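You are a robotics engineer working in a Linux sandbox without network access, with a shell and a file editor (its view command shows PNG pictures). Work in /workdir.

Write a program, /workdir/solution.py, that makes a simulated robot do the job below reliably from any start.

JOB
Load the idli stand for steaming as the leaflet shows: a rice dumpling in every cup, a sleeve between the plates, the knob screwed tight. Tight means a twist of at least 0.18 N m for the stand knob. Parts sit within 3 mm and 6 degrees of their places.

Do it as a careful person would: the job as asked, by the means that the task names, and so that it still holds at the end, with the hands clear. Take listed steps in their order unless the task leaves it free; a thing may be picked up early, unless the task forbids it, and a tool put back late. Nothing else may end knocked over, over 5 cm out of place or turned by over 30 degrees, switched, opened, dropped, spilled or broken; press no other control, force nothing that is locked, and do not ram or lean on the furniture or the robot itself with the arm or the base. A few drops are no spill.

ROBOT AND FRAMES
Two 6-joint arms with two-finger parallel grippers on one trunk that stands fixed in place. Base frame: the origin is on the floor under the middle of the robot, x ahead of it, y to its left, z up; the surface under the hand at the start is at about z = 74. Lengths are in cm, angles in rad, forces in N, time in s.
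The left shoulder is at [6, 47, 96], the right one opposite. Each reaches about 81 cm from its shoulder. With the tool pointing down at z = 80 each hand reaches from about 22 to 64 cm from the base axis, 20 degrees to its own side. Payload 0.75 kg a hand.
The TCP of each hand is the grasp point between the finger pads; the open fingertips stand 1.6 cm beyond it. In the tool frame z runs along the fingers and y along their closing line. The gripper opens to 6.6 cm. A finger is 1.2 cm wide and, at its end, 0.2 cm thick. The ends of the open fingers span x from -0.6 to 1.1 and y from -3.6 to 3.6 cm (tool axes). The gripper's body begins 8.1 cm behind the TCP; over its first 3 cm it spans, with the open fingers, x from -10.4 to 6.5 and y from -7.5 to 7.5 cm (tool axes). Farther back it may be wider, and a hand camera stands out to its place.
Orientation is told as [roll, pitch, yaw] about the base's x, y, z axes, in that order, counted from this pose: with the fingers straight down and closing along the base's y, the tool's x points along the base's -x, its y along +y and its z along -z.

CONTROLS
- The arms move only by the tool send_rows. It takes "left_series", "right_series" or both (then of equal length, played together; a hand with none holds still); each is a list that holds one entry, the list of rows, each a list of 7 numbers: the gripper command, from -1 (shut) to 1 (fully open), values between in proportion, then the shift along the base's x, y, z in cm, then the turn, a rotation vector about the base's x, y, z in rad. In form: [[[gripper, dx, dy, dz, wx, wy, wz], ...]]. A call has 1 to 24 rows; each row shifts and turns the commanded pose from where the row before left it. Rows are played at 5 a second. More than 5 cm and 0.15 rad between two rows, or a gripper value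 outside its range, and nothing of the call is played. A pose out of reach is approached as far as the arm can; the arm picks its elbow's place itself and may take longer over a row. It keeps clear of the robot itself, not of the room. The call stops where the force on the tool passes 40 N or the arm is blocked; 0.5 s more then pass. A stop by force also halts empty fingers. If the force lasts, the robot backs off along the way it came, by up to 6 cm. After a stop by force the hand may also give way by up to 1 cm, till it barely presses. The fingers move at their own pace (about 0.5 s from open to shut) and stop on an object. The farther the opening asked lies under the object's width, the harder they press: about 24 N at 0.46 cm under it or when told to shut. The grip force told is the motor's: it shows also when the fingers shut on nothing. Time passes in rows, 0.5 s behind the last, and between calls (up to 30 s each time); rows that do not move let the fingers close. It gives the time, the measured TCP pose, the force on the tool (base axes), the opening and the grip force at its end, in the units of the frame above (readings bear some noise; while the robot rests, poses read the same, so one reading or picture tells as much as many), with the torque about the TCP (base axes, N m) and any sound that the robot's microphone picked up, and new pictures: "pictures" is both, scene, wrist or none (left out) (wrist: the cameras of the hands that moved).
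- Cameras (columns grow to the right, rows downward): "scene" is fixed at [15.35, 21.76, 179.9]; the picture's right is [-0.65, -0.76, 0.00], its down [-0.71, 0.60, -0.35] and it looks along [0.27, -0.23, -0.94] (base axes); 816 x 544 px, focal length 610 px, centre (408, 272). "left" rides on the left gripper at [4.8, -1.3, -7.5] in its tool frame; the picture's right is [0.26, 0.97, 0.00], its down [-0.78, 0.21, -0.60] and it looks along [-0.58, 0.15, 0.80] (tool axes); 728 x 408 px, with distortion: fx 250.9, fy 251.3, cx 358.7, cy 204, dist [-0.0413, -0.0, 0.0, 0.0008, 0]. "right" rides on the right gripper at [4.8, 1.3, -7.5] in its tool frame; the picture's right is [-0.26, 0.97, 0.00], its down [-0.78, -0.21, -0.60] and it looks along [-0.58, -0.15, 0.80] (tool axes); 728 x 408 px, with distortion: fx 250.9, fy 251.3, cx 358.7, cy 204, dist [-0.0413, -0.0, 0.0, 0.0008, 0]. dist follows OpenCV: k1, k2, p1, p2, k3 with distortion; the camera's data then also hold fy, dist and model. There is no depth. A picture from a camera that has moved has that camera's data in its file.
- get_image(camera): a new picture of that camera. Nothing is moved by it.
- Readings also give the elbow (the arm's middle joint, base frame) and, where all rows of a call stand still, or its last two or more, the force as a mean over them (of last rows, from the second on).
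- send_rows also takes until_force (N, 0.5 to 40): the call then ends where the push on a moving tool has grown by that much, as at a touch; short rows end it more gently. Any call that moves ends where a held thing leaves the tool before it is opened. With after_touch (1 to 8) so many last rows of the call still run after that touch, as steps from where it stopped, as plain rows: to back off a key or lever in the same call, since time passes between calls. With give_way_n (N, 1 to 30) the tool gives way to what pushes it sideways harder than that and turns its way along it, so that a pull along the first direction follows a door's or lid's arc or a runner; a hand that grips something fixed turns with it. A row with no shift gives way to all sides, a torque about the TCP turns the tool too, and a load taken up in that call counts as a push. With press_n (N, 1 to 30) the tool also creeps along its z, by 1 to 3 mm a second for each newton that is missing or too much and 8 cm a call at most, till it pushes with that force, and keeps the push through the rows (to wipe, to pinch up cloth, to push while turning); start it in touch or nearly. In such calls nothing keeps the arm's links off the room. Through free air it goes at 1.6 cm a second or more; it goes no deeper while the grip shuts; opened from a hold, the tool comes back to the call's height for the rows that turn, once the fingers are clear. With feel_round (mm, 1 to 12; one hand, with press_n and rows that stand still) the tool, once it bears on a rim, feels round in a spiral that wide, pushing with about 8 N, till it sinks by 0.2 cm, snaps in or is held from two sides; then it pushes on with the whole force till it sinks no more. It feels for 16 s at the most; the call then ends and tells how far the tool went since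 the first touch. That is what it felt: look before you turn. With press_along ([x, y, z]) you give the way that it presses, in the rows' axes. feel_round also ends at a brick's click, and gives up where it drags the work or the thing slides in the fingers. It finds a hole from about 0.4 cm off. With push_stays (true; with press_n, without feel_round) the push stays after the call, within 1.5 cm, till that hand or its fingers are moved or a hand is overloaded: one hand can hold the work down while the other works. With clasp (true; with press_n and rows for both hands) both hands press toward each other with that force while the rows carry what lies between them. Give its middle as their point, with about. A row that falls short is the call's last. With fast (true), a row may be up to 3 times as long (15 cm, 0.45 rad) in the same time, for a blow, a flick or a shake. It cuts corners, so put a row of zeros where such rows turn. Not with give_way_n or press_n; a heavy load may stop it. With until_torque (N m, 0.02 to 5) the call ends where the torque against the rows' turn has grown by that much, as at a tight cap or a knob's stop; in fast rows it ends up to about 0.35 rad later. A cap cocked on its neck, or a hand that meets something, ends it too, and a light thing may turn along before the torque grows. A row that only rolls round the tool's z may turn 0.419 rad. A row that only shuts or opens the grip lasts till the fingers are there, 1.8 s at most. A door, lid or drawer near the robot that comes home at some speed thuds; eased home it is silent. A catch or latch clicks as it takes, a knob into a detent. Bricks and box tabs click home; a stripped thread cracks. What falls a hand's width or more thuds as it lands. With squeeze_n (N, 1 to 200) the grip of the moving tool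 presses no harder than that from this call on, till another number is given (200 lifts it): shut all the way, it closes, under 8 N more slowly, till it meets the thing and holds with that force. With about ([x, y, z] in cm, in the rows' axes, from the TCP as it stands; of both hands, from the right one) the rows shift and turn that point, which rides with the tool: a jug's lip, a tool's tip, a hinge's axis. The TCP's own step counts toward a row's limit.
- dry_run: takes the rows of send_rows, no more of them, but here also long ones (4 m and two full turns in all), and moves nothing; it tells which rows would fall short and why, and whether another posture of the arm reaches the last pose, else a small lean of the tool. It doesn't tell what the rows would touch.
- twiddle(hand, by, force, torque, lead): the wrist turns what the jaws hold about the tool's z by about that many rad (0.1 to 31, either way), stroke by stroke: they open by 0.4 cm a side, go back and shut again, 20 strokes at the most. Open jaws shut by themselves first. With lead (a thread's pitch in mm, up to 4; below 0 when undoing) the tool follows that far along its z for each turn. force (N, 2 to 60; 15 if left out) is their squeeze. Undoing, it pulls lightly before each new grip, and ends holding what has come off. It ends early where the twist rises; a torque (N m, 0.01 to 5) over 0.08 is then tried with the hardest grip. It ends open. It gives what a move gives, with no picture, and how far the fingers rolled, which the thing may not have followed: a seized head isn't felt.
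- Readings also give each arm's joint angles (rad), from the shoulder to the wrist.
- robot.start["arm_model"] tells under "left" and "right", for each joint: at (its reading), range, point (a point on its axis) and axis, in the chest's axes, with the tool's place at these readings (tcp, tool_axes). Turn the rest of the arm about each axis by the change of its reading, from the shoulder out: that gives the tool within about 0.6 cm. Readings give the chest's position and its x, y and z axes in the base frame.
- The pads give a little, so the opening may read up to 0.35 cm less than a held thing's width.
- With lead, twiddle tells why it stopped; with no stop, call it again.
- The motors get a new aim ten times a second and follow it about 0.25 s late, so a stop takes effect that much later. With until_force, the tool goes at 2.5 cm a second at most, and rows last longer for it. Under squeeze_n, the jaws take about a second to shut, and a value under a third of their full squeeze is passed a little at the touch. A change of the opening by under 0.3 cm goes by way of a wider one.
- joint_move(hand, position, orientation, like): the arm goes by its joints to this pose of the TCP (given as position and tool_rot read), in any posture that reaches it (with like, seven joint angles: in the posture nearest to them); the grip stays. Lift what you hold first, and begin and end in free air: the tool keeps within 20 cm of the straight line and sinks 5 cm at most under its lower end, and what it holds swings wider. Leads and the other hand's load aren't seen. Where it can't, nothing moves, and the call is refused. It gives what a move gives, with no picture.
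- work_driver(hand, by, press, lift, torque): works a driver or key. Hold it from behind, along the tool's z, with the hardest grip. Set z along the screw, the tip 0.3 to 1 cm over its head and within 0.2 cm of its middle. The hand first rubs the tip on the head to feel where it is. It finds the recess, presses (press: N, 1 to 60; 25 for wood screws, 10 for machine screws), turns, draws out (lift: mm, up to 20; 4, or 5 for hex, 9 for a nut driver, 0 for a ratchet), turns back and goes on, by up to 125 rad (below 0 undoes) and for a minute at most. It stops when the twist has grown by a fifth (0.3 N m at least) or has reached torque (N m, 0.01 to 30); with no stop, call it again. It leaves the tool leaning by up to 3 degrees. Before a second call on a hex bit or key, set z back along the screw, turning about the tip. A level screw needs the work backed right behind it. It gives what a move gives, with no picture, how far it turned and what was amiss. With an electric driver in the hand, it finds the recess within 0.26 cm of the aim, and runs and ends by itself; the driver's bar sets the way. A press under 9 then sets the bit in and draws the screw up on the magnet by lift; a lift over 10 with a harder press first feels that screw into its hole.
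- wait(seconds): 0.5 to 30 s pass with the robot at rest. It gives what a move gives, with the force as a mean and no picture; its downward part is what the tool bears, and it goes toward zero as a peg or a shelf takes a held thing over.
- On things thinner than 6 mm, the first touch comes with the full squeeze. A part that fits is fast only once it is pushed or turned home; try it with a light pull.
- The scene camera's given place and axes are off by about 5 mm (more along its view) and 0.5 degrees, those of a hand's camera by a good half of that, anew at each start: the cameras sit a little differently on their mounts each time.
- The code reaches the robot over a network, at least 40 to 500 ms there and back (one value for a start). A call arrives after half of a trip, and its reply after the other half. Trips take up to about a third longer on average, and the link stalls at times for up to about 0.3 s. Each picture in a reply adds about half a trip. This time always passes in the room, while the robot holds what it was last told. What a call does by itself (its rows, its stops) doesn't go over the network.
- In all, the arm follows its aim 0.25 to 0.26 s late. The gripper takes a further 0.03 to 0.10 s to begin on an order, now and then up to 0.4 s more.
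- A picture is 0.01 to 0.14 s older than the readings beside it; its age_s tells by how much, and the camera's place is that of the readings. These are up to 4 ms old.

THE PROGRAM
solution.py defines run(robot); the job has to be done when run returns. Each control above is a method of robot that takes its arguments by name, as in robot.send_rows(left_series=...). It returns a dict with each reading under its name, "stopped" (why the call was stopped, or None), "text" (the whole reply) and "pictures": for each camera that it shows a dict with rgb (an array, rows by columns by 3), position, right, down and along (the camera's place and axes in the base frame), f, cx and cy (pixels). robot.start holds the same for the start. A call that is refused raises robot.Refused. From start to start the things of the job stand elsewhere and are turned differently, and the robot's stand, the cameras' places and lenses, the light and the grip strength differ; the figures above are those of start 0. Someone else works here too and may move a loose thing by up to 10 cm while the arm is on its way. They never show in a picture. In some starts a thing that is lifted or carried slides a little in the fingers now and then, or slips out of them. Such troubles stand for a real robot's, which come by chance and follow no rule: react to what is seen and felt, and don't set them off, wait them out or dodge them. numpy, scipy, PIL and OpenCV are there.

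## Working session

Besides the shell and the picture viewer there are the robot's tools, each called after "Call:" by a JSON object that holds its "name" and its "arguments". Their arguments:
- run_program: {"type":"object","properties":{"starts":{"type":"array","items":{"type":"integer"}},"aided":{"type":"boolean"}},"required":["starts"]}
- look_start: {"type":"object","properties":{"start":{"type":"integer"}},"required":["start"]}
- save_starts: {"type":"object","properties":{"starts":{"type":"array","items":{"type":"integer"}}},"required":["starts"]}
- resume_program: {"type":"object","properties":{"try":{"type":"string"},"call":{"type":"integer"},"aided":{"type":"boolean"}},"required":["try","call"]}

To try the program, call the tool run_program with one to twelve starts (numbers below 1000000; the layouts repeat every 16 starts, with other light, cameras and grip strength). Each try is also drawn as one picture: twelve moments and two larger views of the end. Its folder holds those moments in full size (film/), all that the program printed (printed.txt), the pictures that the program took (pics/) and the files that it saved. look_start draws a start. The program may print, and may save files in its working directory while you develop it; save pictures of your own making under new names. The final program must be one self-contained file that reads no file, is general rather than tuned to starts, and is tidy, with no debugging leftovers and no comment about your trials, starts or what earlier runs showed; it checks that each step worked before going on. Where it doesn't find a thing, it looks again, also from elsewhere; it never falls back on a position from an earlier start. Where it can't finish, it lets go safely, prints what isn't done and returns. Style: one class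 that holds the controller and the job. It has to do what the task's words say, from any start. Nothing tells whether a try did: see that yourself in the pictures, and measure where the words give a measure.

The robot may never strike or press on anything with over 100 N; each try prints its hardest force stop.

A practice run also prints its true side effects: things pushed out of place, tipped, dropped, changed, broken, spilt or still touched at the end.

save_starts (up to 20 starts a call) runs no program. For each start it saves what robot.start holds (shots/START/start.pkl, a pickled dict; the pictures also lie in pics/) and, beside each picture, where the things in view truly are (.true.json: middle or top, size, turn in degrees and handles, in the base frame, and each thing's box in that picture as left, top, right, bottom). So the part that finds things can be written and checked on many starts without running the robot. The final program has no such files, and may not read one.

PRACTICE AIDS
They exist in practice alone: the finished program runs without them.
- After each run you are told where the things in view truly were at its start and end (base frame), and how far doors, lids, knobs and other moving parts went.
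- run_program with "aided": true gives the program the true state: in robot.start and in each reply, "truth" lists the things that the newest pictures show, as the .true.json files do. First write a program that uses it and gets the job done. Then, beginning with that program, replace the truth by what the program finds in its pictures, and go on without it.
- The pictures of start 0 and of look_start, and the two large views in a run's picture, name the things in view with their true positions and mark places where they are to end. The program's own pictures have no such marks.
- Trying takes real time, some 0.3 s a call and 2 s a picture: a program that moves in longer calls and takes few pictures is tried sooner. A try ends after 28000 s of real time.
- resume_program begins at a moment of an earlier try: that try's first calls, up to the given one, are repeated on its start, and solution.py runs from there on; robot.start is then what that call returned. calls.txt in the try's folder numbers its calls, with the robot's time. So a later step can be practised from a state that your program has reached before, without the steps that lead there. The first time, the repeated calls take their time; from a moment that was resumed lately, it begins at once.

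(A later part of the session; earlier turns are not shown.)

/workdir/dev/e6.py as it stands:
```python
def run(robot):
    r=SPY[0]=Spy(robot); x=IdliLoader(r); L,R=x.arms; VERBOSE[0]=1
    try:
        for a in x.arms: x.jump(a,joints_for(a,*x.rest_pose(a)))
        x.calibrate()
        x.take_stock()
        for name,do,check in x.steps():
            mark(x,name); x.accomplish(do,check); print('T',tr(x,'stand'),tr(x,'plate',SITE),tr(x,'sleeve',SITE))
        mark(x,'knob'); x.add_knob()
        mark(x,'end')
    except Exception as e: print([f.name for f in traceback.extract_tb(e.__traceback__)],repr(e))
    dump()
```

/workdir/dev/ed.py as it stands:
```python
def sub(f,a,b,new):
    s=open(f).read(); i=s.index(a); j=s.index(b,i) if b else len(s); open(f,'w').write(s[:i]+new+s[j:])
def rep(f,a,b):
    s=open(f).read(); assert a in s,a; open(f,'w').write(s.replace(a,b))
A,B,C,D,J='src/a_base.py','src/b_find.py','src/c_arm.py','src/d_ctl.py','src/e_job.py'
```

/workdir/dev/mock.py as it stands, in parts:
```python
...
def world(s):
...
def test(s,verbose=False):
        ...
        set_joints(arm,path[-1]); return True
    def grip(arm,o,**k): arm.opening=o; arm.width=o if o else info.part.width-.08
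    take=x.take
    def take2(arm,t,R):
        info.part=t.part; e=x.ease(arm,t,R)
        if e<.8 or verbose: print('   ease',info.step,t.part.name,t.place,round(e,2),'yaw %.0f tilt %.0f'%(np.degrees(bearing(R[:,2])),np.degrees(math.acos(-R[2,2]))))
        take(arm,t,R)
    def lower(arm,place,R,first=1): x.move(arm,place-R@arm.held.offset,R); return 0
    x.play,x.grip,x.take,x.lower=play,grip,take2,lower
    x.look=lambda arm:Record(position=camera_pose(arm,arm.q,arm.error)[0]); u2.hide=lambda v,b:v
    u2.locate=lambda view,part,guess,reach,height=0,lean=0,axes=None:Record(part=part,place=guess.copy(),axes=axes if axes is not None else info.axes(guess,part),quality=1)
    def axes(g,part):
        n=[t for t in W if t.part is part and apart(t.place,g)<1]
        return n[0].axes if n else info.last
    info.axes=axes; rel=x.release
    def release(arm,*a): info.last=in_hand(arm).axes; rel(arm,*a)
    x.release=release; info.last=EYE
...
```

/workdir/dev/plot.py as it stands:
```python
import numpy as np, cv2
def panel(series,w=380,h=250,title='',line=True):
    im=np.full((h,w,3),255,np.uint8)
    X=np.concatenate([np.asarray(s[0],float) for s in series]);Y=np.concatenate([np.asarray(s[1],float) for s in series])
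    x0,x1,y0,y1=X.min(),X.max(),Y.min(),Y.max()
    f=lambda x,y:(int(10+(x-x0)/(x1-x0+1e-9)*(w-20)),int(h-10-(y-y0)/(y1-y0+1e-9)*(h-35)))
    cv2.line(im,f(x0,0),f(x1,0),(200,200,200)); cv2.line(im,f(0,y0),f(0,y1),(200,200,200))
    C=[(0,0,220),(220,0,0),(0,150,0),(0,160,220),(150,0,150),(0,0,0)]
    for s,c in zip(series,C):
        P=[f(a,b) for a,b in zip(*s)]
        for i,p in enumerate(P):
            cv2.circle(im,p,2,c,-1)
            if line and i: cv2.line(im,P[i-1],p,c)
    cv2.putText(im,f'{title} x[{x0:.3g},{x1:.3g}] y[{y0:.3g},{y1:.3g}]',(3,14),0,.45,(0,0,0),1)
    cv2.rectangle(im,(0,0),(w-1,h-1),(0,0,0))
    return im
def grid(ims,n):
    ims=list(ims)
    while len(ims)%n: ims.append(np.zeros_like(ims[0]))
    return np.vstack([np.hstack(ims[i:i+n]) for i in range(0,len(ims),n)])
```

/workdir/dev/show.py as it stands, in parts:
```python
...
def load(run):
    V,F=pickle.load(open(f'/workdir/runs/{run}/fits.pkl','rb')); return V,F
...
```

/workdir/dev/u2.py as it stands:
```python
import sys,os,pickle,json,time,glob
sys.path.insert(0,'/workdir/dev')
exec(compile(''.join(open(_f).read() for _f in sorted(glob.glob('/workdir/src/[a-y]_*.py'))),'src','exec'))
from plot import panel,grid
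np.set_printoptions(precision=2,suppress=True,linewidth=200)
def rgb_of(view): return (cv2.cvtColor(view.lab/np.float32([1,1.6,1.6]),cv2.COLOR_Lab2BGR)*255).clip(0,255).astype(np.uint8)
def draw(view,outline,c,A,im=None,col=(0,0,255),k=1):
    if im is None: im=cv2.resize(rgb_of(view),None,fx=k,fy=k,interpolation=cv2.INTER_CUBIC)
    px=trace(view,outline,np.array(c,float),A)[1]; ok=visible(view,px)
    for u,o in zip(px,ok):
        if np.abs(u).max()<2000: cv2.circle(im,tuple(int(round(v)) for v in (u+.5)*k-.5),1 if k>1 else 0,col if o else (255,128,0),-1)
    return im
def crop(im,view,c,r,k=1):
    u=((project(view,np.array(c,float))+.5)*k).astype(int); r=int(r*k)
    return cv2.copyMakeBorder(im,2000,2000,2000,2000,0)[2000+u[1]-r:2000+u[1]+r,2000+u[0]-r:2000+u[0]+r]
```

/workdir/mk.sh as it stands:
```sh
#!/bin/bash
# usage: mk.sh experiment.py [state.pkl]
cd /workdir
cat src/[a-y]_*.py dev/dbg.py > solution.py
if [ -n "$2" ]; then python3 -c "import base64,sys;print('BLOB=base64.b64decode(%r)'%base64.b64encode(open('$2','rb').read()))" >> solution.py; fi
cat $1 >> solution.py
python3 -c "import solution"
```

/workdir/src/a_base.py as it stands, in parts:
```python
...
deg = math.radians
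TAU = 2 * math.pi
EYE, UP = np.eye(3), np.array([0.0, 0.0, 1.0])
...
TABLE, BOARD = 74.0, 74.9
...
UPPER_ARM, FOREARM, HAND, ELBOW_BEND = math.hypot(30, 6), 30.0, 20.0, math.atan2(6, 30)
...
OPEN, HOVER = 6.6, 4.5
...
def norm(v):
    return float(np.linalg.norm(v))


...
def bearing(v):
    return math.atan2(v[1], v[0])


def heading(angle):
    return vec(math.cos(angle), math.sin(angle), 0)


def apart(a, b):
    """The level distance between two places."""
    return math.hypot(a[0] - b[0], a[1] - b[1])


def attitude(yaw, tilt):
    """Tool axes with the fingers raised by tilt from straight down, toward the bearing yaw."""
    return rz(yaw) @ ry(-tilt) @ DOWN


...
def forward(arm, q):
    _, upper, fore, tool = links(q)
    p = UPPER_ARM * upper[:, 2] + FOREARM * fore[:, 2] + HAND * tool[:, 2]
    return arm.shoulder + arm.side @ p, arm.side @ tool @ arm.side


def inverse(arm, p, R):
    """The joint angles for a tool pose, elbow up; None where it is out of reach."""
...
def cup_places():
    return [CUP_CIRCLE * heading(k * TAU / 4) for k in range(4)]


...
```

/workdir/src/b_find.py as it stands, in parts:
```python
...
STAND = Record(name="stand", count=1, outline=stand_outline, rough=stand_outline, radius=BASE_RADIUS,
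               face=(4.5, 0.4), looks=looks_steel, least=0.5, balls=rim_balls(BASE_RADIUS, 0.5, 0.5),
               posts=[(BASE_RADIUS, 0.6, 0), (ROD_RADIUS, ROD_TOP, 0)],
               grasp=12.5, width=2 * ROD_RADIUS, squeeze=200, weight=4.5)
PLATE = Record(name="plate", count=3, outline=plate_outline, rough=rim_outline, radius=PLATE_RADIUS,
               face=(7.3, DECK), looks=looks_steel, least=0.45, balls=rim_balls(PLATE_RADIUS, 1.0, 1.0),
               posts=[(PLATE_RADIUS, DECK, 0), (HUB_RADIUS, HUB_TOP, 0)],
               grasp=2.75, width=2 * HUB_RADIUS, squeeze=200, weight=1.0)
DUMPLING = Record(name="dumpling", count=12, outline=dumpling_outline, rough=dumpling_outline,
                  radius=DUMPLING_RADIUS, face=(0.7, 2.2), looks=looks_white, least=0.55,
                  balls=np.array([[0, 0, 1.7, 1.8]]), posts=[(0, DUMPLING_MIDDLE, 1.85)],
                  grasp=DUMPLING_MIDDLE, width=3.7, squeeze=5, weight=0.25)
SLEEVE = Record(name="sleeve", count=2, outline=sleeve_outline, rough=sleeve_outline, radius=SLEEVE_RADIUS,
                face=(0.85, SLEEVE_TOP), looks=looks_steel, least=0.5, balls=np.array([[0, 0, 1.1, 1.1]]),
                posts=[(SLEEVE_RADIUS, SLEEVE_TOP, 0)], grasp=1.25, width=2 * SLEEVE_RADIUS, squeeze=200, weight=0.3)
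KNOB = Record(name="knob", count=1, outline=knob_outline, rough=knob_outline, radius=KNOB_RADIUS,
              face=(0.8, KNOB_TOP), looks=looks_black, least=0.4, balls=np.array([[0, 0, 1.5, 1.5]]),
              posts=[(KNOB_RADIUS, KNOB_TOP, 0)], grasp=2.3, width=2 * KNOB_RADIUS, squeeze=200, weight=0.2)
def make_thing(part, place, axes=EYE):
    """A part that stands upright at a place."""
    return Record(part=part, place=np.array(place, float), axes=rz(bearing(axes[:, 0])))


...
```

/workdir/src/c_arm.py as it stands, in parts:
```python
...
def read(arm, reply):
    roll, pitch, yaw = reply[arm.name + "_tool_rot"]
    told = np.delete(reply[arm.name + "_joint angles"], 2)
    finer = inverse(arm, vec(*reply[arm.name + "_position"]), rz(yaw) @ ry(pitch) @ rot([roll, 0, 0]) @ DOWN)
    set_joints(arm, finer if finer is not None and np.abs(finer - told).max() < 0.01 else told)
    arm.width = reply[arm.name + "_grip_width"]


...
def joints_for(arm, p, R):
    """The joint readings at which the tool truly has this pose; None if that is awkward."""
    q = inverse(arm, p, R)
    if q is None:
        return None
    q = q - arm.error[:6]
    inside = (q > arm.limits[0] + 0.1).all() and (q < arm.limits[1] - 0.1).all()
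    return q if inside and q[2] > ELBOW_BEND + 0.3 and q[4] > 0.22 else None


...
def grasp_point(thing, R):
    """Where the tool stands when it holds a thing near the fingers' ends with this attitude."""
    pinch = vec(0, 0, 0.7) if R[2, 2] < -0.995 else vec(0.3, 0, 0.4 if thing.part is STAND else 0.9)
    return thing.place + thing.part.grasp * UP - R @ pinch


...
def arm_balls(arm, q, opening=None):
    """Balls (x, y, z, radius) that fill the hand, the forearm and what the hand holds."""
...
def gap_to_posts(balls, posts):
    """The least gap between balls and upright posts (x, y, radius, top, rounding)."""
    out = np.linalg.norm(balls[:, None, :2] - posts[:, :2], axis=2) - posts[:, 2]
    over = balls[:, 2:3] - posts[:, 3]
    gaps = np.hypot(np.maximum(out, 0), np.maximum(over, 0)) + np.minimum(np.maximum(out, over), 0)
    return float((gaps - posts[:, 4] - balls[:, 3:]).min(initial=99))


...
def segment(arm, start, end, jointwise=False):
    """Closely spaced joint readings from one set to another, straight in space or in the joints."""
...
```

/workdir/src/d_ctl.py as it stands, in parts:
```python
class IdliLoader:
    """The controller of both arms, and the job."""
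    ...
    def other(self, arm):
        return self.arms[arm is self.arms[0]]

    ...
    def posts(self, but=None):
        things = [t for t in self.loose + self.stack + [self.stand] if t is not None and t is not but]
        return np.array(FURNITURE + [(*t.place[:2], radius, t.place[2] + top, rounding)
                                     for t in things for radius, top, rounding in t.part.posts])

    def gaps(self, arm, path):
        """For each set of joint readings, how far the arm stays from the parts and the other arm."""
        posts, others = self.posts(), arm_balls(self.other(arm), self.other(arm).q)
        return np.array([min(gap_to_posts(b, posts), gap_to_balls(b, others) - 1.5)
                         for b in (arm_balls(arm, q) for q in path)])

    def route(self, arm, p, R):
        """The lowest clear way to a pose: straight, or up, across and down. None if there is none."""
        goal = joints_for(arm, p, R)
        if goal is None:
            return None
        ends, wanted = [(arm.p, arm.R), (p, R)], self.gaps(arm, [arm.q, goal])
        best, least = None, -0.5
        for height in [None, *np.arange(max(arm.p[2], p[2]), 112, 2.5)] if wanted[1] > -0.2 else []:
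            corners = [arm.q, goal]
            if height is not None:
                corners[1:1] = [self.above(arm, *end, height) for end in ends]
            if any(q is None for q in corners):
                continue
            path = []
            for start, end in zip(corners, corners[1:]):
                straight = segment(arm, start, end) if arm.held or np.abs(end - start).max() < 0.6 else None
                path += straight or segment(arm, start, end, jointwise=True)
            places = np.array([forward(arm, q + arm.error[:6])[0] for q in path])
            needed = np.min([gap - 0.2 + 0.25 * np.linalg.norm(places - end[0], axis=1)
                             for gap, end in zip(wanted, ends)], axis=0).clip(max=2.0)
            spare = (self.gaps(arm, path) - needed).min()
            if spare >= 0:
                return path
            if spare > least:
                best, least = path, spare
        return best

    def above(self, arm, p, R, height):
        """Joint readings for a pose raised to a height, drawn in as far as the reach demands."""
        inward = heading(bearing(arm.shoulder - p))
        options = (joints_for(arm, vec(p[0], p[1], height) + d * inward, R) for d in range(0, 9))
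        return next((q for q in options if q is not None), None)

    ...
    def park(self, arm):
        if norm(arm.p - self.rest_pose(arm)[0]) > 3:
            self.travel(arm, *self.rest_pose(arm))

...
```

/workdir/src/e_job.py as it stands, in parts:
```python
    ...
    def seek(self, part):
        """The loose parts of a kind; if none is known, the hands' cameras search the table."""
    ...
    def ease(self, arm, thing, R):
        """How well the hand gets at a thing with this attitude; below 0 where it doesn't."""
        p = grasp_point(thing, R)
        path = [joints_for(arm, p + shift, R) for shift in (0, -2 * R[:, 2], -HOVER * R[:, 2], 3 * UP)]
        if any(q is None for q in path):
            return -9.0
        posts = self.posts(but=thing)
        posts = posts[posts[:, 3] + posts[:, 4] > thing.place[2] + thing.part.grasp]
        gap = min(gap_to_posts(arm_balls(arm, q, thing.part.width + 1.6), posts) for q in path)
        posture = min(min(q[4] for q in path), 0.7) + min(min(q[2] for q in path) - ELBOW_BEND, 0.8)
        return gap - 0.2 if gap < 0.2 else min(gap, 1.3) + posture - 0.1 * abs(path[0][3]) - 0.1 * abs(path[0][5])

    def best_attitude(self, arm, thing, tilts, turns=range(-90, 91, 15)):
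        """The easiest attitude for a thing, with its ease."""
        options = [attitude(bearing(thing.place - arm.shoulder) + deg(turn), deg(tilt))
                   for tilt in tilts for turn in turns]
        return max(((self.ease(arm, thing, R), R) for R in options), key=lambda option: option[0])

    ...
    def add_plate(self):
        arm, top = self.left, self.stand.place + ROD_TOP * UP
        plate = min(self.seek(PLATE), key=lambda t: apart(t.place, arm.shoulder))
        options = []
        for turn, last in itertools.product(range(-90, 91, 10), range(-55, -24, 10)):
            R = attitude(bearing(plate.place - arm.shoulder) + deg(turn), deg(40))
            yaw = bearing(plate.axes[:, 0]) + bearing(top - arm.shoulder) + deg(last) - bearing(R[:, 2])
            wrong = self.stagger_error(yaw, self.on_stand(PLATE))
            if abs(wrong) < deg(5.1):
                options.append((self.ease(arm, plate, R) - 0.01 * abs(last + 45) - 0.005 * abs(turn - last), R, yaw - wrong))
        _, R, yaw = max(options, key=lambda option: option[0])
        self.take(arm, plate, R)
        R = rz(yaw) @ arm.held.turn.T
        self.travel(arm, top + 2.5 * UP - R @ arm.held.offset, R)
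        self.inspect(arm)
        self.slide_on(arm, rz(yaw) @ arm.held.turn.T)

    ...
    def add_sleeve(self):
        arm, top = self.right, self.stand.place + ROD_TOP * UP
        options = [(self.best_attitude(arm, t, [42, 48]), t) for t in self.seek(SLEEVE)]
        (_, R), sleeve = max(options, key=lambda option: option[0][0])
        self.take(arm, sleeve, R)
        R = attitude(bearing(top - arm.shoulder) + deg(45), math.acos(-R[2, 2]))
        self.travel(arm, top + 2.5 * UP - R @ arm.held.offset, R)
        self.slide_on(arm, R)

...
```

```bash
cd /workdir && python3 - <<'E'
s=open('dev/mock.py').read()
s=s.replace("    x.play,x.grip,","""    trav=x.travel
    def travel(arm,p,R):
        try: trav(arm,p,R)
        except RuntimeError:
            g=joints_for(arm,p,R); o=x.other(arm); print('   travel',arm.p,arm.q,'->',p,'yaw %.0f tilt %.0f'%(np.degrees(bearing(R[:,2])),np.degrees(math.acos(-R[2,2]))),g,inverse(arm,p,R),g is not None and (x.gaps(arm,[arm.q,g]),gap_to_posts(arm_balls(arm,g),x.posts())),'other',o.p); raise
    x.travel=travel
    x.play,x.grip,""")
open('dev/mock.py','w').write(s)
E
python3 dev/mock.py "[0,13]" v
```

```text
   ease bring the stand near stand [52.9  3.6 74. ] 2.56 yaw -83 tilt 48
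   ease put on plate 1 plate [48.5 42.5 74.9] 2.47 yaw -66 tilt 40
   ease fill cup 1 of plate 1 dumpling [ 56.8 -28.5  74.9] 2.57 yaw -25 tilt 28
   ease fill cup 2 of plate 1 dumpling [ 56.8 -34.9  74.9] 2.64 yaw -32 tilt 20
   travel [ 56.78 -34.89  80.43] [ 0.34  0.65  1.53 -0.39  0.78  1.14] -> [30.66  4.5  82.13] yaw -26 tilt 20 [ 1.24  0.98  0.82 -0.35  1.4   1.76] [ 1.24  0.98  0.82 -0.35  1.4   1.76] (array([2.64, 1.42]), 1.4227443930170425) other [ 21.49  24.88 101.  ]
  FAIL fill cup 2 of plate 1 ['<lambda>', 'add_dumpling', 'travel', 'travel'] RuntimeError('the right arm finds no clear way')
0 gap 2.03 fill cup 1 of plate 1 time 88 cpu 1
   ease bring the stand near stand [55.8  5.5 74. ] 2.57 yaw -80 tilt 48
   ease put on plate 1 plate [47.9 40.7 74.9] 2.47 yaw -69 tilt 40
   ease fill cup 1 of plate 1 dumpling [ 57.6 -19.4  74.9] 2.6 yaw 88 tilt 28
   ease fill cup 2 of plate 1 dumpling [ 57.4 -13.   74.9] 2.8 yaw 33 tilt 20
   ease fill cup 3 of plate 1 dumpling [ 56.8 -25.9  74.9] 2.76 yaw 38 tilt 12
   ease fill cup 4 of plate 1 dumpling [ 56.8 -32.3  74.9] 2.54 yaw -29 tilt 28
   ease put on sleeve 1 sleeve [ 65.2 -19.5  74.9] 2.54 yaw -20 tilt 48
   ease put on plate 2 plate [48.6 23.7 74.9] 2.5 yaw -99 tilt 40
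   travel [48.65 24.04 81.53] [ 0.23  0.65  1.63  0.86  1.01 -2.03] -> [31.11  0.33 96.43] yaw -109 tilt 40 [ 0.87  0.39  1.51  0.73  0.98 -1.38] [ 0.87  0.39  1.51  0.73  0.98 -1.38] (array([ 2.42, -0.73]), 4.530113179572714) other [32.11 -3.65 84.09]
  FAIL put on plate 2 ['add_plate', 'travel', 'travel'] RuntimeError('the left arm finds no clear way')
13 gap 1.57 fill cup 3 of plate 1 time 172 cpu 1
```

```bash
cd /workdir && python3 - <<'E'
exec(open('dev/ed.py').read())
sub(D,"    def route(","    def above(",'''    def route(self, arm, p, R):
        """The lowest clear way to a pose: straight, or up, across and down. None if there is none."""
        goal = joints_for(arm, p, R)
        if goal is None or self.gaps(arm, [goal])[0] < -0.2:
            return None
        ends, wanted = [(arm.p, arm.R), (p, R)], self.gaps(arm, [arm.q, goal])
        swerves = [np.zeros(3)] + [d * heading(k * TAU / 8) for d in (5, 10) for k in range(8)]
        detours = itertools.product(swerves, np.arange(max(arm.p[2], p[2]), 112, 2.5))
        best, least = None, -0.5
        for detour in [None, *detours]:
            corners = [arm.q, goal]
            if detour:
                corners[1:1] = [self.above(arm, at + detour[0], axes, detour[1]) for at, axes in ends]
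            if any(q is None for q in corners):
                continue
            path = []
            for start, end in zip(corners, corners[1:]):
                straight = segment(arm, start, end) if arm.held or np.abs(end - start).max() < 0.6 else None
                path += straight or segment(arm, start, end, jointwise=True)
            places = np.array([forward(arm, q + arm.error[:6])[0] for q in path])
            needed = np.min([gap - 0.2 + 0.25 * np.linalg.norm(places - end[0], axis=1)
                             for gap, end in zip(wanted, ends)], axis=0).clip(max=2.0)
            spare = (self.gaps(arm, path) - needed).min()
            if spare >= 0:
                return path
            if spare > least:
                best, least = path, spare
        return best

''')
rep(J,"""        plate = min(self.seek(PLATE), key=lambda t: apart(t.place, arm.shoulder))
""","""        plate = min(self.seek(PLATE), key=lambda t: apart(t.place, arm.shoulder))
        self.park(self.right)
""")
E
time python3 dev/mock.py "range(16)"
```

```text
0 gap 0.66 fill cup 1 of plate 2 time 436 cpu 5
   ease put on sleeve 2 sleeve [63.1 -3.8 74.9] -9.0 yaw -53 tilt 42
   travel [33.59 -4.49 88.52] [ 0.95  0.49  1.47  0.13  1.   -0.64] -> [61.05 -1.1  80.36] yaw -53 tilt 42 None None False other [ 21.49  24.88 101.  ]
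  FAIL put on sleeve 2 ['add_sleeve', 'take2', 'take', 'travel', 'travel'] RuntimeError('the right arm finds no clear way')
1 gap 0.90 fill cup 2 of plate 2 time 254 cpu 4
2 gap 0.66 fill cup 1 of plate 2 time 421 cpu 4
   ease put on sleeve 2 sleeve [65.6 -4.4 74.9] -9.0 yaw -54 tilt 42
   travel [33.55 -5.22 88.36] [ 0.91  0.42  1.63  0.27  0.82 -0.78] -> [63.63 -1.64 80.36] yaw -54 tilt 42 None None False other [ 21.49  24.88 101.  ]
  FAIL put on sleeve 2 ['add_sleeve', 'take2', 'take', 'travel', 'travel'] RuntimeError('the right arm finds no clear way')
3 gap 0.90 fill cup 2 of plate 2 time 264 cpu 4
4 gap 0.66 fill cup 1 of plate 2 time 415 cpu 4
   ease put on sleeve 2 sleeve [64.3 -3.2 74.9] -9.0 yaw -53 tilt 42
   travel [33.59 -4.49 88.52] [ 0.95  0.49  1.47  0.13  1.   -0.64] -> [62.26 -0.49 80.36] yaw -53 tilt 42 None None False other [ 21.49  24.88 101.  ]
  FAIL put on sleeve 2 ['add_sleeve', 'take2', 'take', 'travel', 'travel'] RuntimeError('the right arm finds no clear way')
5 gap 1.45 fill cup 2 of plate 1 time 256 cpu 3
   ease put on sleeve 2 sleeve [64.9 -6.5 74.9] -9.0 yaw -55 tilt 42
   travel [33.99 -4.15 88.52] [ 0.95  0.51  1.45  0.13  1.02 -0.64] -> [62.98 -3.71 80.36] yaw -55 tilt 42 None None False other [ 21.49  24.88 101.  ]
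  FAIL put on sleeve 2 ['add_sleeve', 'take2', 'take', 'travel', 'travel'] RuntimeError('the right arm finds no clear way')
6 gap 0.99 fill cup 3 of plate 1 time 258 cpu 4
7 gap 0.66 fill cup 1 of plate 2 time 421 cpu 5
8 gap 0.66 fill cup 1 of plate 2 time 425 cpu 5
9 gap 0.66 fill cup 1 of plate 2 time 424 cpu 5
10 gap 0.99 fill cup 3 of plate 1 time 415 cpu 4
11 gap 0.66 fill cup 1 of plate 2 time 428 cpu 5
12 gap 0.66 fill cup 1 of plate 2 time 415 cpu 5
13 gap 1.38 fill cup 1 of plate 2 time 424 cpu 4
   ease put on sleeve 2 sleeve [65.1 -5.  74.9] -9.0 yaw -55 tilt 42
   travel [33.59 -4.49 88.52] [ 0.95  0.49  1.47  0.13  1.   -0.64] -> [63.14 -2.24 80.36] yaw -55 tilt 42 None None False other [ 21.49  24.88 101.  ]
  FAIL put on sleeve 2 ['add_sleeve', 'take2', 'take', 'travel', 'travel'] RuntimeError('the right arm finds no clear way')
14 gap 0.90 fill cup 2 of plate 2 time 264 cpu 4
15 gap 0.66 fill cup 1 of plate 2 time 422 cpu 5
real	1m8.681s
user	1m8.500s
sys	0m0.132s
```

```bash
cd /workdir && python3 - <<'E'
import sys; sys.path.insert(0,'dev')
from mock import *
u2.measure_mount=lambda v:(np.zeros(3),.1)
for s in range(16):
    st,W=world(s); x=IdliLoader(Record(start=st,Refused=KeyError))
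    print(s,x.right.shoulder,x.left.shoulder,[(t.part.name[0],t.place[:2].round(1).tolist(),round(apart(t.place,x.right.shoulder),1),round(apart(t.place,x.left.shoulder),1)) for t in W if t.part in(SLEEVE,KNOB)], round(max(apart(t.place,x.right.shoulder) for t in W if t.part is DUMPLING),1))
    if s==1:
        t=[t for t in W if t.part is SLEEVE]; t=max(t,key=lambda t:t.place[1])
        for tilt in (36,42,48,54,60):
          for turn in (0,-15):
            R=attitude(bearing(t.place-x.right.shoulder)+deg(turn),deg(tilt)); p=grasp_point(t,R)
            print(tilt,turn,[inverse(x.right,p+sh,R) for sh in (0,-HOVER*R[:,2],3*UP)])
E
```

```text
0 [  6. -47.  96.] [ 6. 47. 96.] [('s', [63.8, -14.6], 66.3, 84.5), ('s', [64.0, -20.4], 63.8, 88.9), ('k', [65.0, -26.9], 62.3, 94.6)] 59.2
1 [  6. -47.  96.] [ 6. 47. 96.] [('s', [63.1, -3.8], 71.6, 76.4), ('s', [64.7, -9.7], 69.5, 81.6), ('k', [65.0, -16.2], 66.6, 86.5)] 68.2
36 0 [array([ 0.65,  1.24,  0.56,  0.  ,  0.72, -0.  ]), array([0.65, 1.01, 0.9 , 0.  , 0.6 , 0.  ]), array([ 0.65,  1.19,  0.57,  0.  ,  0.76, -0.  ])]
36 -15 [array([ 0.7 ,  1.29,  0.45, -0.25,  0.81,  0.43]), array([ 0.71,  1.04,  0.83, -0.3 ,  0.68,  0.51]), array([ 0.7 ,  1.24,  0.47, -0.24,  0.85,  0.42])]
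42 0 [array([ 0.65,  1.15,  0.79,  0.  ,  0.47, -0.  ]), array([ 0.65,  0.95,  1.08,  0.  ,  0.38, -0.  ]), array([0.65, 1.09, 0.8 , 0.  , 0.51, 0.  ])]
42 -15 [array([ 0.71,  1.19,  0.72, -0.41,  0.57,  0.59]), array([ 0.73,  0.98,  1.02, -0.49,  0.49,  0.7 ]), array([ 0.71,  1.13,  0.73, -0.38,  0.61,  0.56])]
48 0 [array([ 0.65,  1.11,  0.93, -0.  ,  0.26,  0.  ]), array([ 0.65,  0.92,  1.21, -0.  ,  0.17,  0.  ]), array([ 0.65,  1.05,  0.95, -0.  ,  0.3 , -0.  ])]
48 -15 [array([ 0.72,  1.14,  0.87, -0.67,  0.4 ,  0.85]), array([ 0.74,  0.95,  1.15, -0.85,  0.35,  1.06]), array([ 0.72,  1.08,  0.89, -0.61,  0.44,  0.79])]
54 0 [array([ 0.65,  1.09,  1.04, -0.  ,  0.07,  0.  ]), array([ 0.65,  0.91,  1.31, -3.14,  0.03,  3.14]), array([ 0.65,  1.02,  1.06, -0.  ,  0.11,  0.  ])]
54 -15 [array([ 0.73,  1.12,  0.97, -1.13,  0.3 ,  1.31]), array([ 0.75,  0.94,  1.25, -1.44,  0.29,  1.65]), array([ 0.73,  1.05,  1.  , -1.02,  0.32,  1.2 ])]
60 0 [array([ 0.65,  1.09,  1.11, -3.14,  0.11,  3.14]), array([ 0.65,  0.92,  1.38, -3.14,  0.21,  3.14]), array([ 0.65,  1.02,  1.14, -3.14,  0.07,  3.14])]
60 -15 [array([ 0.73,  1.12,  1.05, -1.71,  0.3 ,  1.9 ]), array([ 0.76,  0.95,  1.32, -1.99,  0.35,  2.2 ]), array([ 0.73,  1.05,  1.08, -1.59,  0.3 ,  1.77])]
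2 [  6. -47.  96.] [ 6. 47. 96.] [('s', [64.4, -12.3], 67.9, 83.2), ('s', [63.9, -17.8], 64.8, 86.9), ('k', [65.0, -24.3], 63.2, 92.5)] 61.9
3 [  6. -47.  96.] [ 6. 47. 96.] [('s', [65.6, -4.4], 73.3, 78.7), ('s', [65.7, -11.4], 69.5, 83.5), ('k', [65.0, -17.9], 65.8, 87.7)] 67.3
4 [  6. -47.  96.] [ 6. 47. 96.] [('s', [63.9, -8.6], 69.5, 80.3), ('s', [64.8, -17.5], 65.8, 87.3), ('k', [65.0, -24.0], 63.3, 92.3)] 62.7
5 [  6. -47.  96.] [ 6. 47. 96.] [('s', [64.3, -3.2], 72.9, 76.9), ('s', [64.2, -10.2], 68.9, 81.6), ('k', [65.0, -16.7], 66.3, 86.8)] 67.3
6 [  6. -47.  96.] [ 6. 47. 96.] [('s', [64.9, -6.5], 71.5, 79.6), ('s', [64.7, -13.5], 67.6, 84.3), ('k', [65.0, -20.0], 64.9, 89.3)] 65.5
7 [  6. -47.  96.] [ 6. 47. 96.] [('s', [64.6, -10.3], 69.1, 82.0), ('s', [63.4, -17.7], 64.4, 86.5), ('k', [65.0, -24.2], 63.3, 92.5)] 62.6
8 [  6. -47.  96.] [ 6. 47. 96.] [('s', [64.9, -15.6], 66.7, 86.0), ('s', [64.4, -22.6], 63.3, 90.9), ('k', [65.0, -29.1], 61.7, 96.3)] 60.6
9 [  6. -47.  96.] [ 6. 47. 96.] [('s', [65.2, -11.3], 69.1, 83.1), ('s', [64.9, -18.3], 65.5, 87.9), ('k', [65.0, -24.8], 63.0, 92.9)] 63.1
10 [  6. -47.  96.] [ 6. 47. 96.] [('s', [64.4, -7.7], 70.4, 80.0), ('s', [62.9, -16.2], 64.7, 85.0), ('k', [65.0, -22.7], 63.8, 91.3)] 64.4
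11 [  6. -47.  96.] [ 6. 47. 96.] [('s', [63.9, -11.0], 68.2, 82.0), ('s', [64.3, -18.0], 65.1, 87.3), ('k', [65.0, -24.5], 63.1, 92.7)] 61.6
12 [  6. -47.  96.] [ 6. 47. 96.] [('s', [65.4, -11.5], 69.2, 83.4), ('s', [65.3, -18.5], 65.8, 88.4), ('k', [65.0, -25.0], 63.0, 93.1)] 63.0
13 [  6. -47.  96.] [ 6. 47. 96.] [('s', [67.1, -12.4], 70.2, 85.2), ('s', [65.2, -19.5], 65.3, 89.0), ('k', [65.0, -26.0], 62.6, 93.9)] 61.6
14 [  6. -47.  96.] [ 6. 47. 96.] [('s', [65.1, -5.0], 72.5, 78.7), ('s', [65.1, -12.0], 68.7, 83.5), ('k', [65.0, -18.5], 65.5, 88.2)] 66.6
15 [  6. -47.  96.] [ 6. 47. 96.] [('s', [65.0, -11.8], 68.7, 83.3), ('s', [65.4, -18.8], 65.8, 88.6), ('k', [65.0, -25.3], 62.9, 93.3)] 63.7
```

```bash
cd /workdir && python3 - <<'E'
import sys; sys.path.insert(0,'dev')
from mock import *
u2.measure_mount=lambda v:(np.zeros(3),.1)
st,W=world(1); x=IdliLoader(Record(start=st,Refused=KeyError)); print(x.right.limits)
for d in (68,70,72,73.5,75,77,79):
  print(d,[(tilt,turn,inverse(x.right,grasp_point(t,R),R)[[1,2,4]].round(2).tolist()) for tilt,turn in ((42,0),(48,0),(48,-20),(54,-20),(60,-20),(66,0),(72,0)) for t in [make_thing(SLEEVE,(*(x.right.shoulder+d*heading(.6))[:2],BOARD))] for R in [attitude(.6+deg(turn),deg(tilt))] if inverse(x.right,grasp_point(t,R),R) is not None])
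E
```

```text
[[-3.05 -1.82  0.03 -3.05 -1.83 -3.05]
 [ 3.05  1.22  3.11  3.05  2.2   3.05]]
68 [(42, 0, [1.0, 1.11, 0.3]), (48, 0, [0.98, 1.21, 0.11]), (48, -20, [1.02, 1.13, 0.39]), (54, -20, [1.01, 1.2, 0.37]), (60, -20, [1.03, 1.26, 0.42]), (66, 0, [1.01, 1.38, 0.4]), (72, 0, [1.04, 1.4, 0.56])]
70 [(42, 0, [1.08, 0.95, 0.39]), (48, 0, [1.05, 1.07, 0.19]), (48, -20, [1.09, 0.97, 0.43]), (54, -20, [1.08, 1.06, 0.38]), (60, -20, [1.09, 1.12, 0.4]), (66, 0, [1.06, 1.26, 0.33]), (72, 0, [1.09, 1.28, 0.49])]
72 [(42, 0, [1.18, 0.74, 0.49]), (48, 0, [1.13, 0.89, 0.28]), (48, -20, [1.19, 0.77, 0.5]), (54, -20, [1.16, 0.89, 0.41]), (60, -20, [1.16, 0.96, 0.4]), (66, 0, [1.12, 1.13, 0.26]), (72, 0, [1.15, 1.15, 0.41])]
73.5 [(42, 0, [1.29, 0.5, 0.61]), (48, 0, [1.21, 0.73, 0.37]), (48, -20, [1.29, 0.56, 0.59]), (54, -20, [1.24, 0.72, 0.46]), (60, -20, [1.22, 0.82, 0.4]), (66, 0, [1.17, 1.01, 0.19]), (72, 0, [1.2, 1.04, 0.35])]
75 [(48, 0, [1.32, 0.49, 0.49]), (54, -20, [1.36, 0.48, 0.54]), (60, -20, [1.31, 0.63, 0.43]), (66, 0, [1.23, 0.88, 0.12]), (72, 0, [1.25, 0.91, 0.28])]
77 [(66, 0, [1.34, 0.65, 0.0]), (72, 0, [1.35, 0.7, 0.16])]
79 []
```

```bash
cd /workdir && python3 - <<'E'
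exec(open('dev/ed.py').read())
rep(C,"""    inside = (q > arm.limits[0] + 0.1).all() and (q < arm.limits[1] - 0.1).all()
    return q if inside and q[2] > ELBOW_BEND + 0.3 and q[4] > 0.22 else None""","""    inside = (q > arm.limits[0] + 0.1).all() and (q < arm.limits[1] - [0.1, 0, 0.1, 0.1, 0.1, 0.1]).all()
    return q if inside and q[2] > ELBOW_BEND + 0.3 and q[4] > 0.15 else None""")
rep(J,"""        posture = min(min(q[4] for q in path), 0.7) + min(min(q[2] for q in path) - ELBOW_BEND, 0.8)
""","""        posture = (min(min(q[4] for q in path), 0.7) + min(path[0][2] - ELBOW_BEND, 0.8)
                   + 5 * min(arm.limits[1][1] - path[0][1], 0.1))
""")
rep(J,"self.best_attitude(arm, t, [42, 48])","self.best_attitude(arm, t, [42, 45, 48, 51, 54])")
E
time python3 dev/mock.py "[1,3,5,6,14]" v | grep -v "fill cup\|on plate"
```

```text
   ease bring the stand near stand [54.2 16.6 74. ] 3.02 yaw -72 tilt 48
   ease put on sleeve 1 sleeve [64.7 -9.7 74.9] 2.84 yaw 17 tilt 42
   ease put on sleeve 2 sleeve [63.1 -3.8 74.9] 2.71 yaw 37 tilt 45
   ease knob knob [ 65.  -16.2  74.9] 3.09 yaw 28 tilt 25
   ease knob knob [ 30. -22.  74.] 3.22 yaw 0 tilt 0
   ease bring the stand near stand [54.5 15.3 74. ] 3.02 yaw -73 tilt 48
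   ease put on sleeve 1 sleeve [ 65.7 -11.4  74.9] 2.76 yaw 1 tilt 45
   ease put on sleeve 2 sleeve [65.6 -4.4 74.9] 2.25 yaw 36 tilt 48
   ease knob knob [ 65.  -17.9  74.9] 3.17 yaw 26 tilt 25
   ease knob knob [ 30. -22.  74.] 3.22 yaw 0 tilt 0
   ease bring the stand near stand [55.1 14.2 74. ] 3.03 yaw -74 tilt 48
   ease put on sleeve 1 sleeve [ 64.2 -10.2  74.9] 2.91 yaw 2 tilt 45
   ease put on sleeve 2 sleeve [64.3 -3.2 74.9] 2.37 yaw 37 tilt 48
   ease knob knob [ 65.  -16.7  74.9] 3.11 yaw 27 tilt 25
   ease knob knob [ 30. -22.  74.] 3.22 yaw 0 tilt 0
   ease bring the stand near stand [52.5 11.4 74. ] 3.03 yaw -77 tilt 48
   ease put on sleeve 1 sleeve [ 64.7 -13.5  74.9] 2.99 yaw -0 tilt 42
   ease put on sleeve 2 sleeve [64.9 -6.5 74.9] 2.75 yaw 35 tilt 45
   ease knob knob [ 65.  -20.   74.9] 3.26 yaw 25 tilt 25
   ease knob knob [ 30. -22.  74.] 3.22 yaw 0 tilt 0
   ease bring the stand near stand [54. 12. 74.] 3.03 yaw -76 tilt 48
   ease put on sleeve 1 sleeve [ 65.1 -12.   74.9] 2.93 yaw 1 tilt 42
   ease put on sleeve 2 sleeve [65.1 -5.  74.9] 2.5 yaw 35 tilt 48
   ease knob knob [ 65.  -18.5  74.9] 3.2 yaw 26 tilt 25
   ease knob knob [ 30. -22.  74.] 3.22 yaw 0 tilt 0
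real	0m24.862s
user	0m24.644s
sys	0m0.097s
```

```bash
cd /workdir && ./mk.sh dev/e6.py
```

```text
(no output)
```

Call:
{"name": "run_program", "arguments": {"starts": [3,1], "aided": true}}

```text
start 3: the program ran to its end; ended at 222 s after 133 calls; force stops 0; side effects: none; picture: runs/014_start3/film.png
truly, at the start (base frame, cm): idli stand middle [54.5, 15.3, 82.2], turned -64.0 degrees; idli plate middle [48.5, 52.5, 76.5], turned 90.0 degrees; rice dumpling middle [44.5, -3.4, 76.6], turned 91.0 degrees; rice dumpling middle [44.9, -9.8, 76.6], turned 141.0 degrees; rice dumpling middle [44.7, -16.2, 76.6], turned -169.0 degrees; rice dumpling middle [45.1, -22.6, 76.6], turned -119.0 degrees; spacer sleeve middle [65.6, -4.4, 75.8], turned 91.0 degrees; idli plate middle [48.5, 35.5, 76.5], turned 107.0 degrees; rice dumpling middle [51.0, -3.5, 76.6], turned 111.0 degrees; rice dumpling middle [51.4, -9.9, 76.6], turned 161.0 degrees; rice dumpling middle [51.2, -16.3, 76.6], turned -149.0 degrees; rice dumpling middle [51.6, -22.7, 76.6], turned -99.0 degrees; spacer sleeve middle [65.7, -11.4, 75.8], turned 91.0 degrees; idli plate middle [62.7, 44.0, 76.5], turned 124.0 degrees; rice dumpling middle [57.5, -3.7, 76.6], turned 131.0 degrees; rice dumpling middle [57.9, -10.1, 76.6], turned -179.0 degrees
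truly, at the end (base frame, cm): idli stand middle [30.8, 0.0, 82.2], turned -81.0 degrees; idli plate middle [30.9, 0.0, 77.4], turned 26.0 degrees; rice dumpling middle [44.5, -3.4, 76.6], turned 91.0 degrees; rice dumpling middle [44.9, -9.8, 76.6], turned 141.0 degrees; rice dumpling middle [44.7, -16.2, 76.6], turned -169.0 degrees; rice dumpling middle [45.1, -22.6, 76.6], turned -119.0 degrees; spacer sleeve middle [65.6, -4.4, 75.8], turned 91.0 degrees; idli plate middle [48.5, 35.5, 76.5], turned 107.0 degrees; rice dumpling middle [51.0, -3.5, 76.6], turned 111.0 degrees; rice dumpling middle [51.4, -9.9, 76.6], turned 161.0 degrees; rice dumpling middle [51.2, -16.3, 76.6], turned -149.0 degrees; rice dumpling middle [51.6, -22.7, 76.6], turned -99.0 degrees; spacer sleeve middle [65.7, -11.4, 75.8], turned 91.0 degrees; idli plate middle [62.7, 44.0, 76.5], turned 124.0 degrees; rice dumpling middle [57.5, -3.7, 76.6], turned 131.0 degrees; rice dumpling middle [57.9, -10.1, 76.6], turned -179.0 degrees
== #27 t=55 bring the stand near
    #30 stand [54.97 15.22 74.  ] ('d', [-0.11, -0.17, -0.28], 'q 0.86 seen 0.42', [-0.1, 0.3, 0.0])
   took stand [54.86 15.05 73.72] yaw -73 tilt 48 w 0.75 [(54.5, 15.4, 84.8, -63.0, 0)]
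    #53 stand [31.  0. 74.] ('d', [0.06, -0.01, -0.29], 'q 0.88 seen 0.80', [0.0, 0.4, -0.0])
T [(30.8, 0.2, 82.2, -81.0, 0)] [] []
== #53 t=91 put on plate 1
    #56 plate [48.95 52.34 74.9 ] ('d', [0.05, 0.06, 0.05], 'q 0.77 seen 0.75', [-0.0, 0.2, 44.9])
   took plate [49.   52.4  74.95] yaw -43 tilt 40 w 2.12 [(48.7, 52.6, 79.8, 90.0, 0)]
    #65 plate [31.31 -0.24 92.75] ('d', [-0.03, 0.02, 0.01], 'q 0.81 seen 0.46', [0.0, 0.0, -18.9])
    #68 plate [31.06 -0.03 91.4 ] ('d', [0.08, 0.1, -0.09], 'q 0.64 seen 0.72', [-0.9, -0.2, -18.9])
    #68 rod [31.06 -0.01 90.3 ] ('d', [0.03, 0.05, 0.0], 'q 0.67 seen 0.44', [-0.0, -0.0, 0.0])
    #71 plate [31.13 -0.05 91.48] ('d', [0.1, -0.09, -0.04], 'q 0.60 seen 0.76', [-1.1, -0.8, -19.6])
    #71 rod [31.06 -0.01 90.3 ] ('d', [0.16, -0.05, 0.0], 'q 0.56 seen 0.42', [-0.0, -0.0, -0.0])
   misalignment [-0.   -0.01  0.  ] true [array([0. , 0.1])]
    #84 plate [31.06 -0.01 75.8 ] ('d', [0.2, -0.1, -0.08], 'q 0.77 seen 0.73', [0.4, 0.0, 71.3])
T [(30.8, 0.0, 82.2, -81.0, 0)] [(30.9, 0.0, 77.4, 26.0, 0)] []
== #84 t=142 fill cup 1 of plate 1
Trouble: no dumpling is within reach.
    #95 dumpling [32.5   4.25 76.05] None
    #97 dumpling [32.5   4.25 76.05] None
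Trouble: no dumpling is within reach.
    #107 dumpling [32.5   4.25 76.05] None
    #109 dumpling [32.5   4.25 76.05] None
Trouble: no dumpling is within reach.
    #119 dumpling [32.5   4.25 76.05] None
    #121 dumpling [32.5   4.25 76.05] None
Trouble: no dumpling is within reach.
    #131 dumpling [32.5   4.25 76.05] None
    #133 dumpling [32.5   4.25 76.05] None
Trouble: no dumpling is within reach.
['run', 'accomplish'] RuntimeError('it failed again and again')

start 1: the program ran to its end; ended at 241 s after 133 calls; force stops 0; side effects: none; picture: runs/014_start1/film.png
truly, at the start (base frame, cm): idli stand middle [54.2, 16.6, 82.2], turned -86.0 degrees; idli plate middle [48.5, 52.5, 76.5], turned 90.0 degrees; rice dumpling middle [44.0, -0.4, 76.6], turned 88.0 degrees; rice dumpling middle [44.0, -6.8, 76.6], turned 138.0 degrees; rice dumpling middle [43.4, -13.2, 76.6], turned -172.0 degrees; rice dumpling middle [43.5, -19.6, 76.6], turned -122.0 degrees; spacer sleeve middle [63.1, -3.8, 75.8], turned -91.0 degrees; idli plate middle [48.5, 35.5, 76.5], turned 107.0 degrees; rice dumpling middle [50.4, -1.0, 76.6], turned 108.0 degrees; rice dumpling middle [50.5, -7.4, 76.6], turned 158.0 degrees; rice dumpling middle [49.9, -13.8, 76.6], turned -152.0 degrees; rice dumpling middle [51.3, -21.8, 76.6], turned 31.0 degrees; spacer sleeve middle [64.7, -9.7, 75.8], turned 88.0 degrees; idli plate middle [62.7, 44.0, 76.5], turned 124.0 degrees; rice dumpling middle [56.9, -1.6, 76.6], turned 128.0 degrees; rice dumpling middle [57.0, -8.0, 76.6], turned 178.0 degrees
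truly, at the end (base frame, cm): idli stand middle [31.2, -0.2, 82.2], turned -106.0 degrees; idli plate middle [31.3, -0.2, 77.4], turned 26.0 degrees; rice dumpling middle [44.0, -0.4, 76.6], turned 88.0 degrees; rice dumpling middle [44.0, -6.8, 76.6], turned 138.0 degrees; rice dumpling middle [43.4, -13.2, 76.6], turned -172.0 degrees; rice dumpling middle [43.5, -19.6, 76.6], turned -122.0 degrees; spacer sleeve middle [63.1, -3.8, 75.8], turned -91.0 degrees; idli plate middle [48.5, 35.5, 76.5], turned 107.0 degrees; rice dumpling middle [50.4, -1.0, 76.6], turned 108.0 degrees; rice dumpling middle [50.5, -7.4, 76.6], turned 158.0 degrees; rice dumpling middle [49.9, -13.8, 76.6], turned -152.0 degrees; rice dumpling middle [51.3, -21.8, 76.6], turned 31.0 degrees; spacer sleeve middle [64.7, -9.7, 75.8], turned 88.0 degrees; idli plate middle [62.7, 44.0, 76.5], turned 124.0 degrees; rice dumpling middle [56.9, -1.6, 76.6], turned 128.0 degrees; rice dumpling middle [57.0, -8.0, 76.6], turned 178.0 degrees
== #27 t=58 bring the stand near
    #30 stand [54.27 16.31 74.  ] ('d', [0.14, -0.05, -0.34], 'q 0.83 seen 0.48', [0.2, 0.1, -0.0])
   took stand [54.41 16.26 73.66] yaw -72 tilt 48 w 0.75 [(54.3, 16.8, 84.7, -86.0, 0)]
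    #53 stand [31.  0. 74.] ('d', [-0.03, -0.2, -0.48], 'q 0.88 seen 0.83', [0.0, 0.2, -0.0])
T [(30.8, 0.1, 82.2, -106.0, 0)] [] []
== #53 t=96 put on plate 1
    #56 plate [48.86 52.29 74.69] ('d', [-0.12, -0.04, 0.26], 'q 0.80 seen 0.78', [0.1, -0.1, 44.7])
   took plate [48.74 52.25 74.95] yaw -43 tilt 40 w 2.16 [(48.3, 52.5, 79.3, 90.0, 0)]
    #64 plate [31.17 -0.15 93.09] ('d', [0.04, -0.06, -0.02], 'q 0.80 seen 0.54', [-0.3, -0.9, -18.9])
    #67 plate [30.98 -0.19 91.3 ] ('d', [-0.22, 0.39, 0.21], 'q 0.82 seen 0.69', [-0.2, 0.0, -19.9])
    #67 rod [30.97 -0.2  90.3 ] ('d', [-0.19, 0.28, 0.0], 'q 0.85 seen 0.34', [-0.0, 0.0, -0.0])
    #70 plate [31.02 -0.21 91.39] ('d', [-0.3, 0.37, 0.22], 'q 0.67 seen 0.74', [0.1, -0.1, -19.5])
    #70 rod [30.97 -0.2  90.3 ] ('d', [0.05, 0.01, 0.0], 'q 0.37 seen 0.35', [0.0, -0.0, -0.0])
   misalignment [ 0.28 -0.01  0.  ] true [array([ 0. , -0.1])]
    #84 plate [30.97 -0.2  75.8 ] ('d', [0.49, -0.19, -0.28], 'q 0.77 seen 0.76', [0.3, -0.1, 71.1])
T [(31.2, -0.2, 82.2, -106.0, 0)] [(31.3, -0.2, 77.4, 26.0, 0)] []
== #84 t=152 fill cup 1 of plate 1
Trouble: no dumpling is within reach.
    #95 dumpling [32.43  4.05 76.05] None
    #97 dumpling [32.43  4.05 76.05] None
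Trouble: no dumpling is within reach.
    #107 dumpling [32.43  4.05 76.05] None
    #109 dumpling [32.43  4.05 76.05] None
Trouble: no dumpling is within reach.
    #119 dumpling [32.43  4.05 76.05] None
    #121 dumpling [32.43  4.05 76.05] None
Trouble: no dumpling is within reach.
    #131 dumpling [32.43  4.05 76.05] None
    #133 dumpling [32.43  4.05 76.05] None
Trouble: no dumpling is within reach.
['run', 'accomplish'] RuntimeError('it failed again and again')
```

```bash
cd /workdir && cat > dev/st.py <<'E'
import sys; sys.path.insert(0,'/workdir/dev')
import u2; from u2 import *
PARTS={p.name:p for p in (STAND,PLATE,DUMPLING,SLEEVE,KNOB)}
def _dec(t): return t and Record(**dict(t,part=PARTS[t['part']]))
def restore(f):
    d=pickle.load(open('/workdir/runs/'+f,'rb')); x=object.__new__(IdliLoader); x.scene_error=d['scene_error']; x.stand=_dec(d['stand'])
    x.arms=x.left,x.right=tuple(Record(**dict(a,held=_dec(a['held']))) for a in d['arms'])
    for k in ('loose','stack','misses'): setattr(x,k,[_dec(t) for t in d[k]])
    return x
E
python3 - <<'E'
import sys; sys.path.insert(0,'dev')
from st import *
x=restore('014_start1/state_84.pkl')
seat=x.seat(DUMPLING,cup_places()[0]); seat.place+=.55*UP; print(seat.place,x.right.error)
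print([x.best_attitude(x.right,seat,[t])[0] for t in (12,20,28,36)])
for t in x.loose: print(t.part.name,t.place,[round(x.best_attitude(x.right,t,[k])[0],2) for k in (12,20,28,36)])
E
python3 dev/show.py 014_start1 67,70 2 200
```

```text
[32.43  4.05 76.6 ] [-0.04 -0.01  0.01  0.08  0.01 -0.04  0.09  0.    0.04 -0.   -0.01  0.  ]
[-0.8066359377826882, -0.33561760197174145, -0.18773653176762933, -0.141102271286364]
plate [62.92 43.65 74.85] [-9.0, -9.0, -9.0, -9.0]
plate [48.67 35.26 74.88] [-9.0, -9.0, -9.0, -9.0]
dumpling [56.82 -1.86 74.88] [-9.0, -9.0, np.float64(2.4), np.float64(2.43)]
dumpling [43.86 -0.62 74.91] [np.float64(3.28), np.float64(3.29), np.float64(3.1), np.float64(2.87)]
dumpling [50.35 -1.23 74.91] [np.float64(2.48), np.float64(3.05), np.float64(2.9), np.float64(2.98)]
dumpling [ 49.72 -14.01  74.88] [np.float64(3.29), np.float64(3.13), np.float64(3.01), np.float64(2.89)]
dumpling [ 58.11 -22.05  74.88] [np.float64(3.29), np.float64(3.22), np.float64(3.13), np.float64(3.07)]
dumpling [ 56.18 -14.64  74.88] [np.float64(3.29), np.float64(3.28), np.float64(3.11), np.float64(3.08)]
dumpling [ 43.24 -13.4   74.87] [np.float64(3.24), np.float64(3.08), np.float64(2.89), np.float64(2.81)]
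dumpling [56.79 -8.27 74.87] [-9.0, np.float64(3.05), np.float64(2.89), np.float64(2.98)]
dumpling [50.35 -7.66 74.83] [np.float64(3.29), np.float64(3.19), np.float64(3.02), np.float64(2.96)]
dumpling [43.85 -7.03 74.89] [np.float64(3.29), np.float64(3.16), np.float64(2.96), np.float64(2.79)]
dumpling [ 43.21 -19.8   74.87] [np.float64(3.15), np.float64(3.11), np.float64(3.06), np.float64(3.01)]
dumpling [ 51.  -22.   74.9] [np.float64(3.28), np.float64(3.14), np.float64(3.08), np.float64(3.04)]
```

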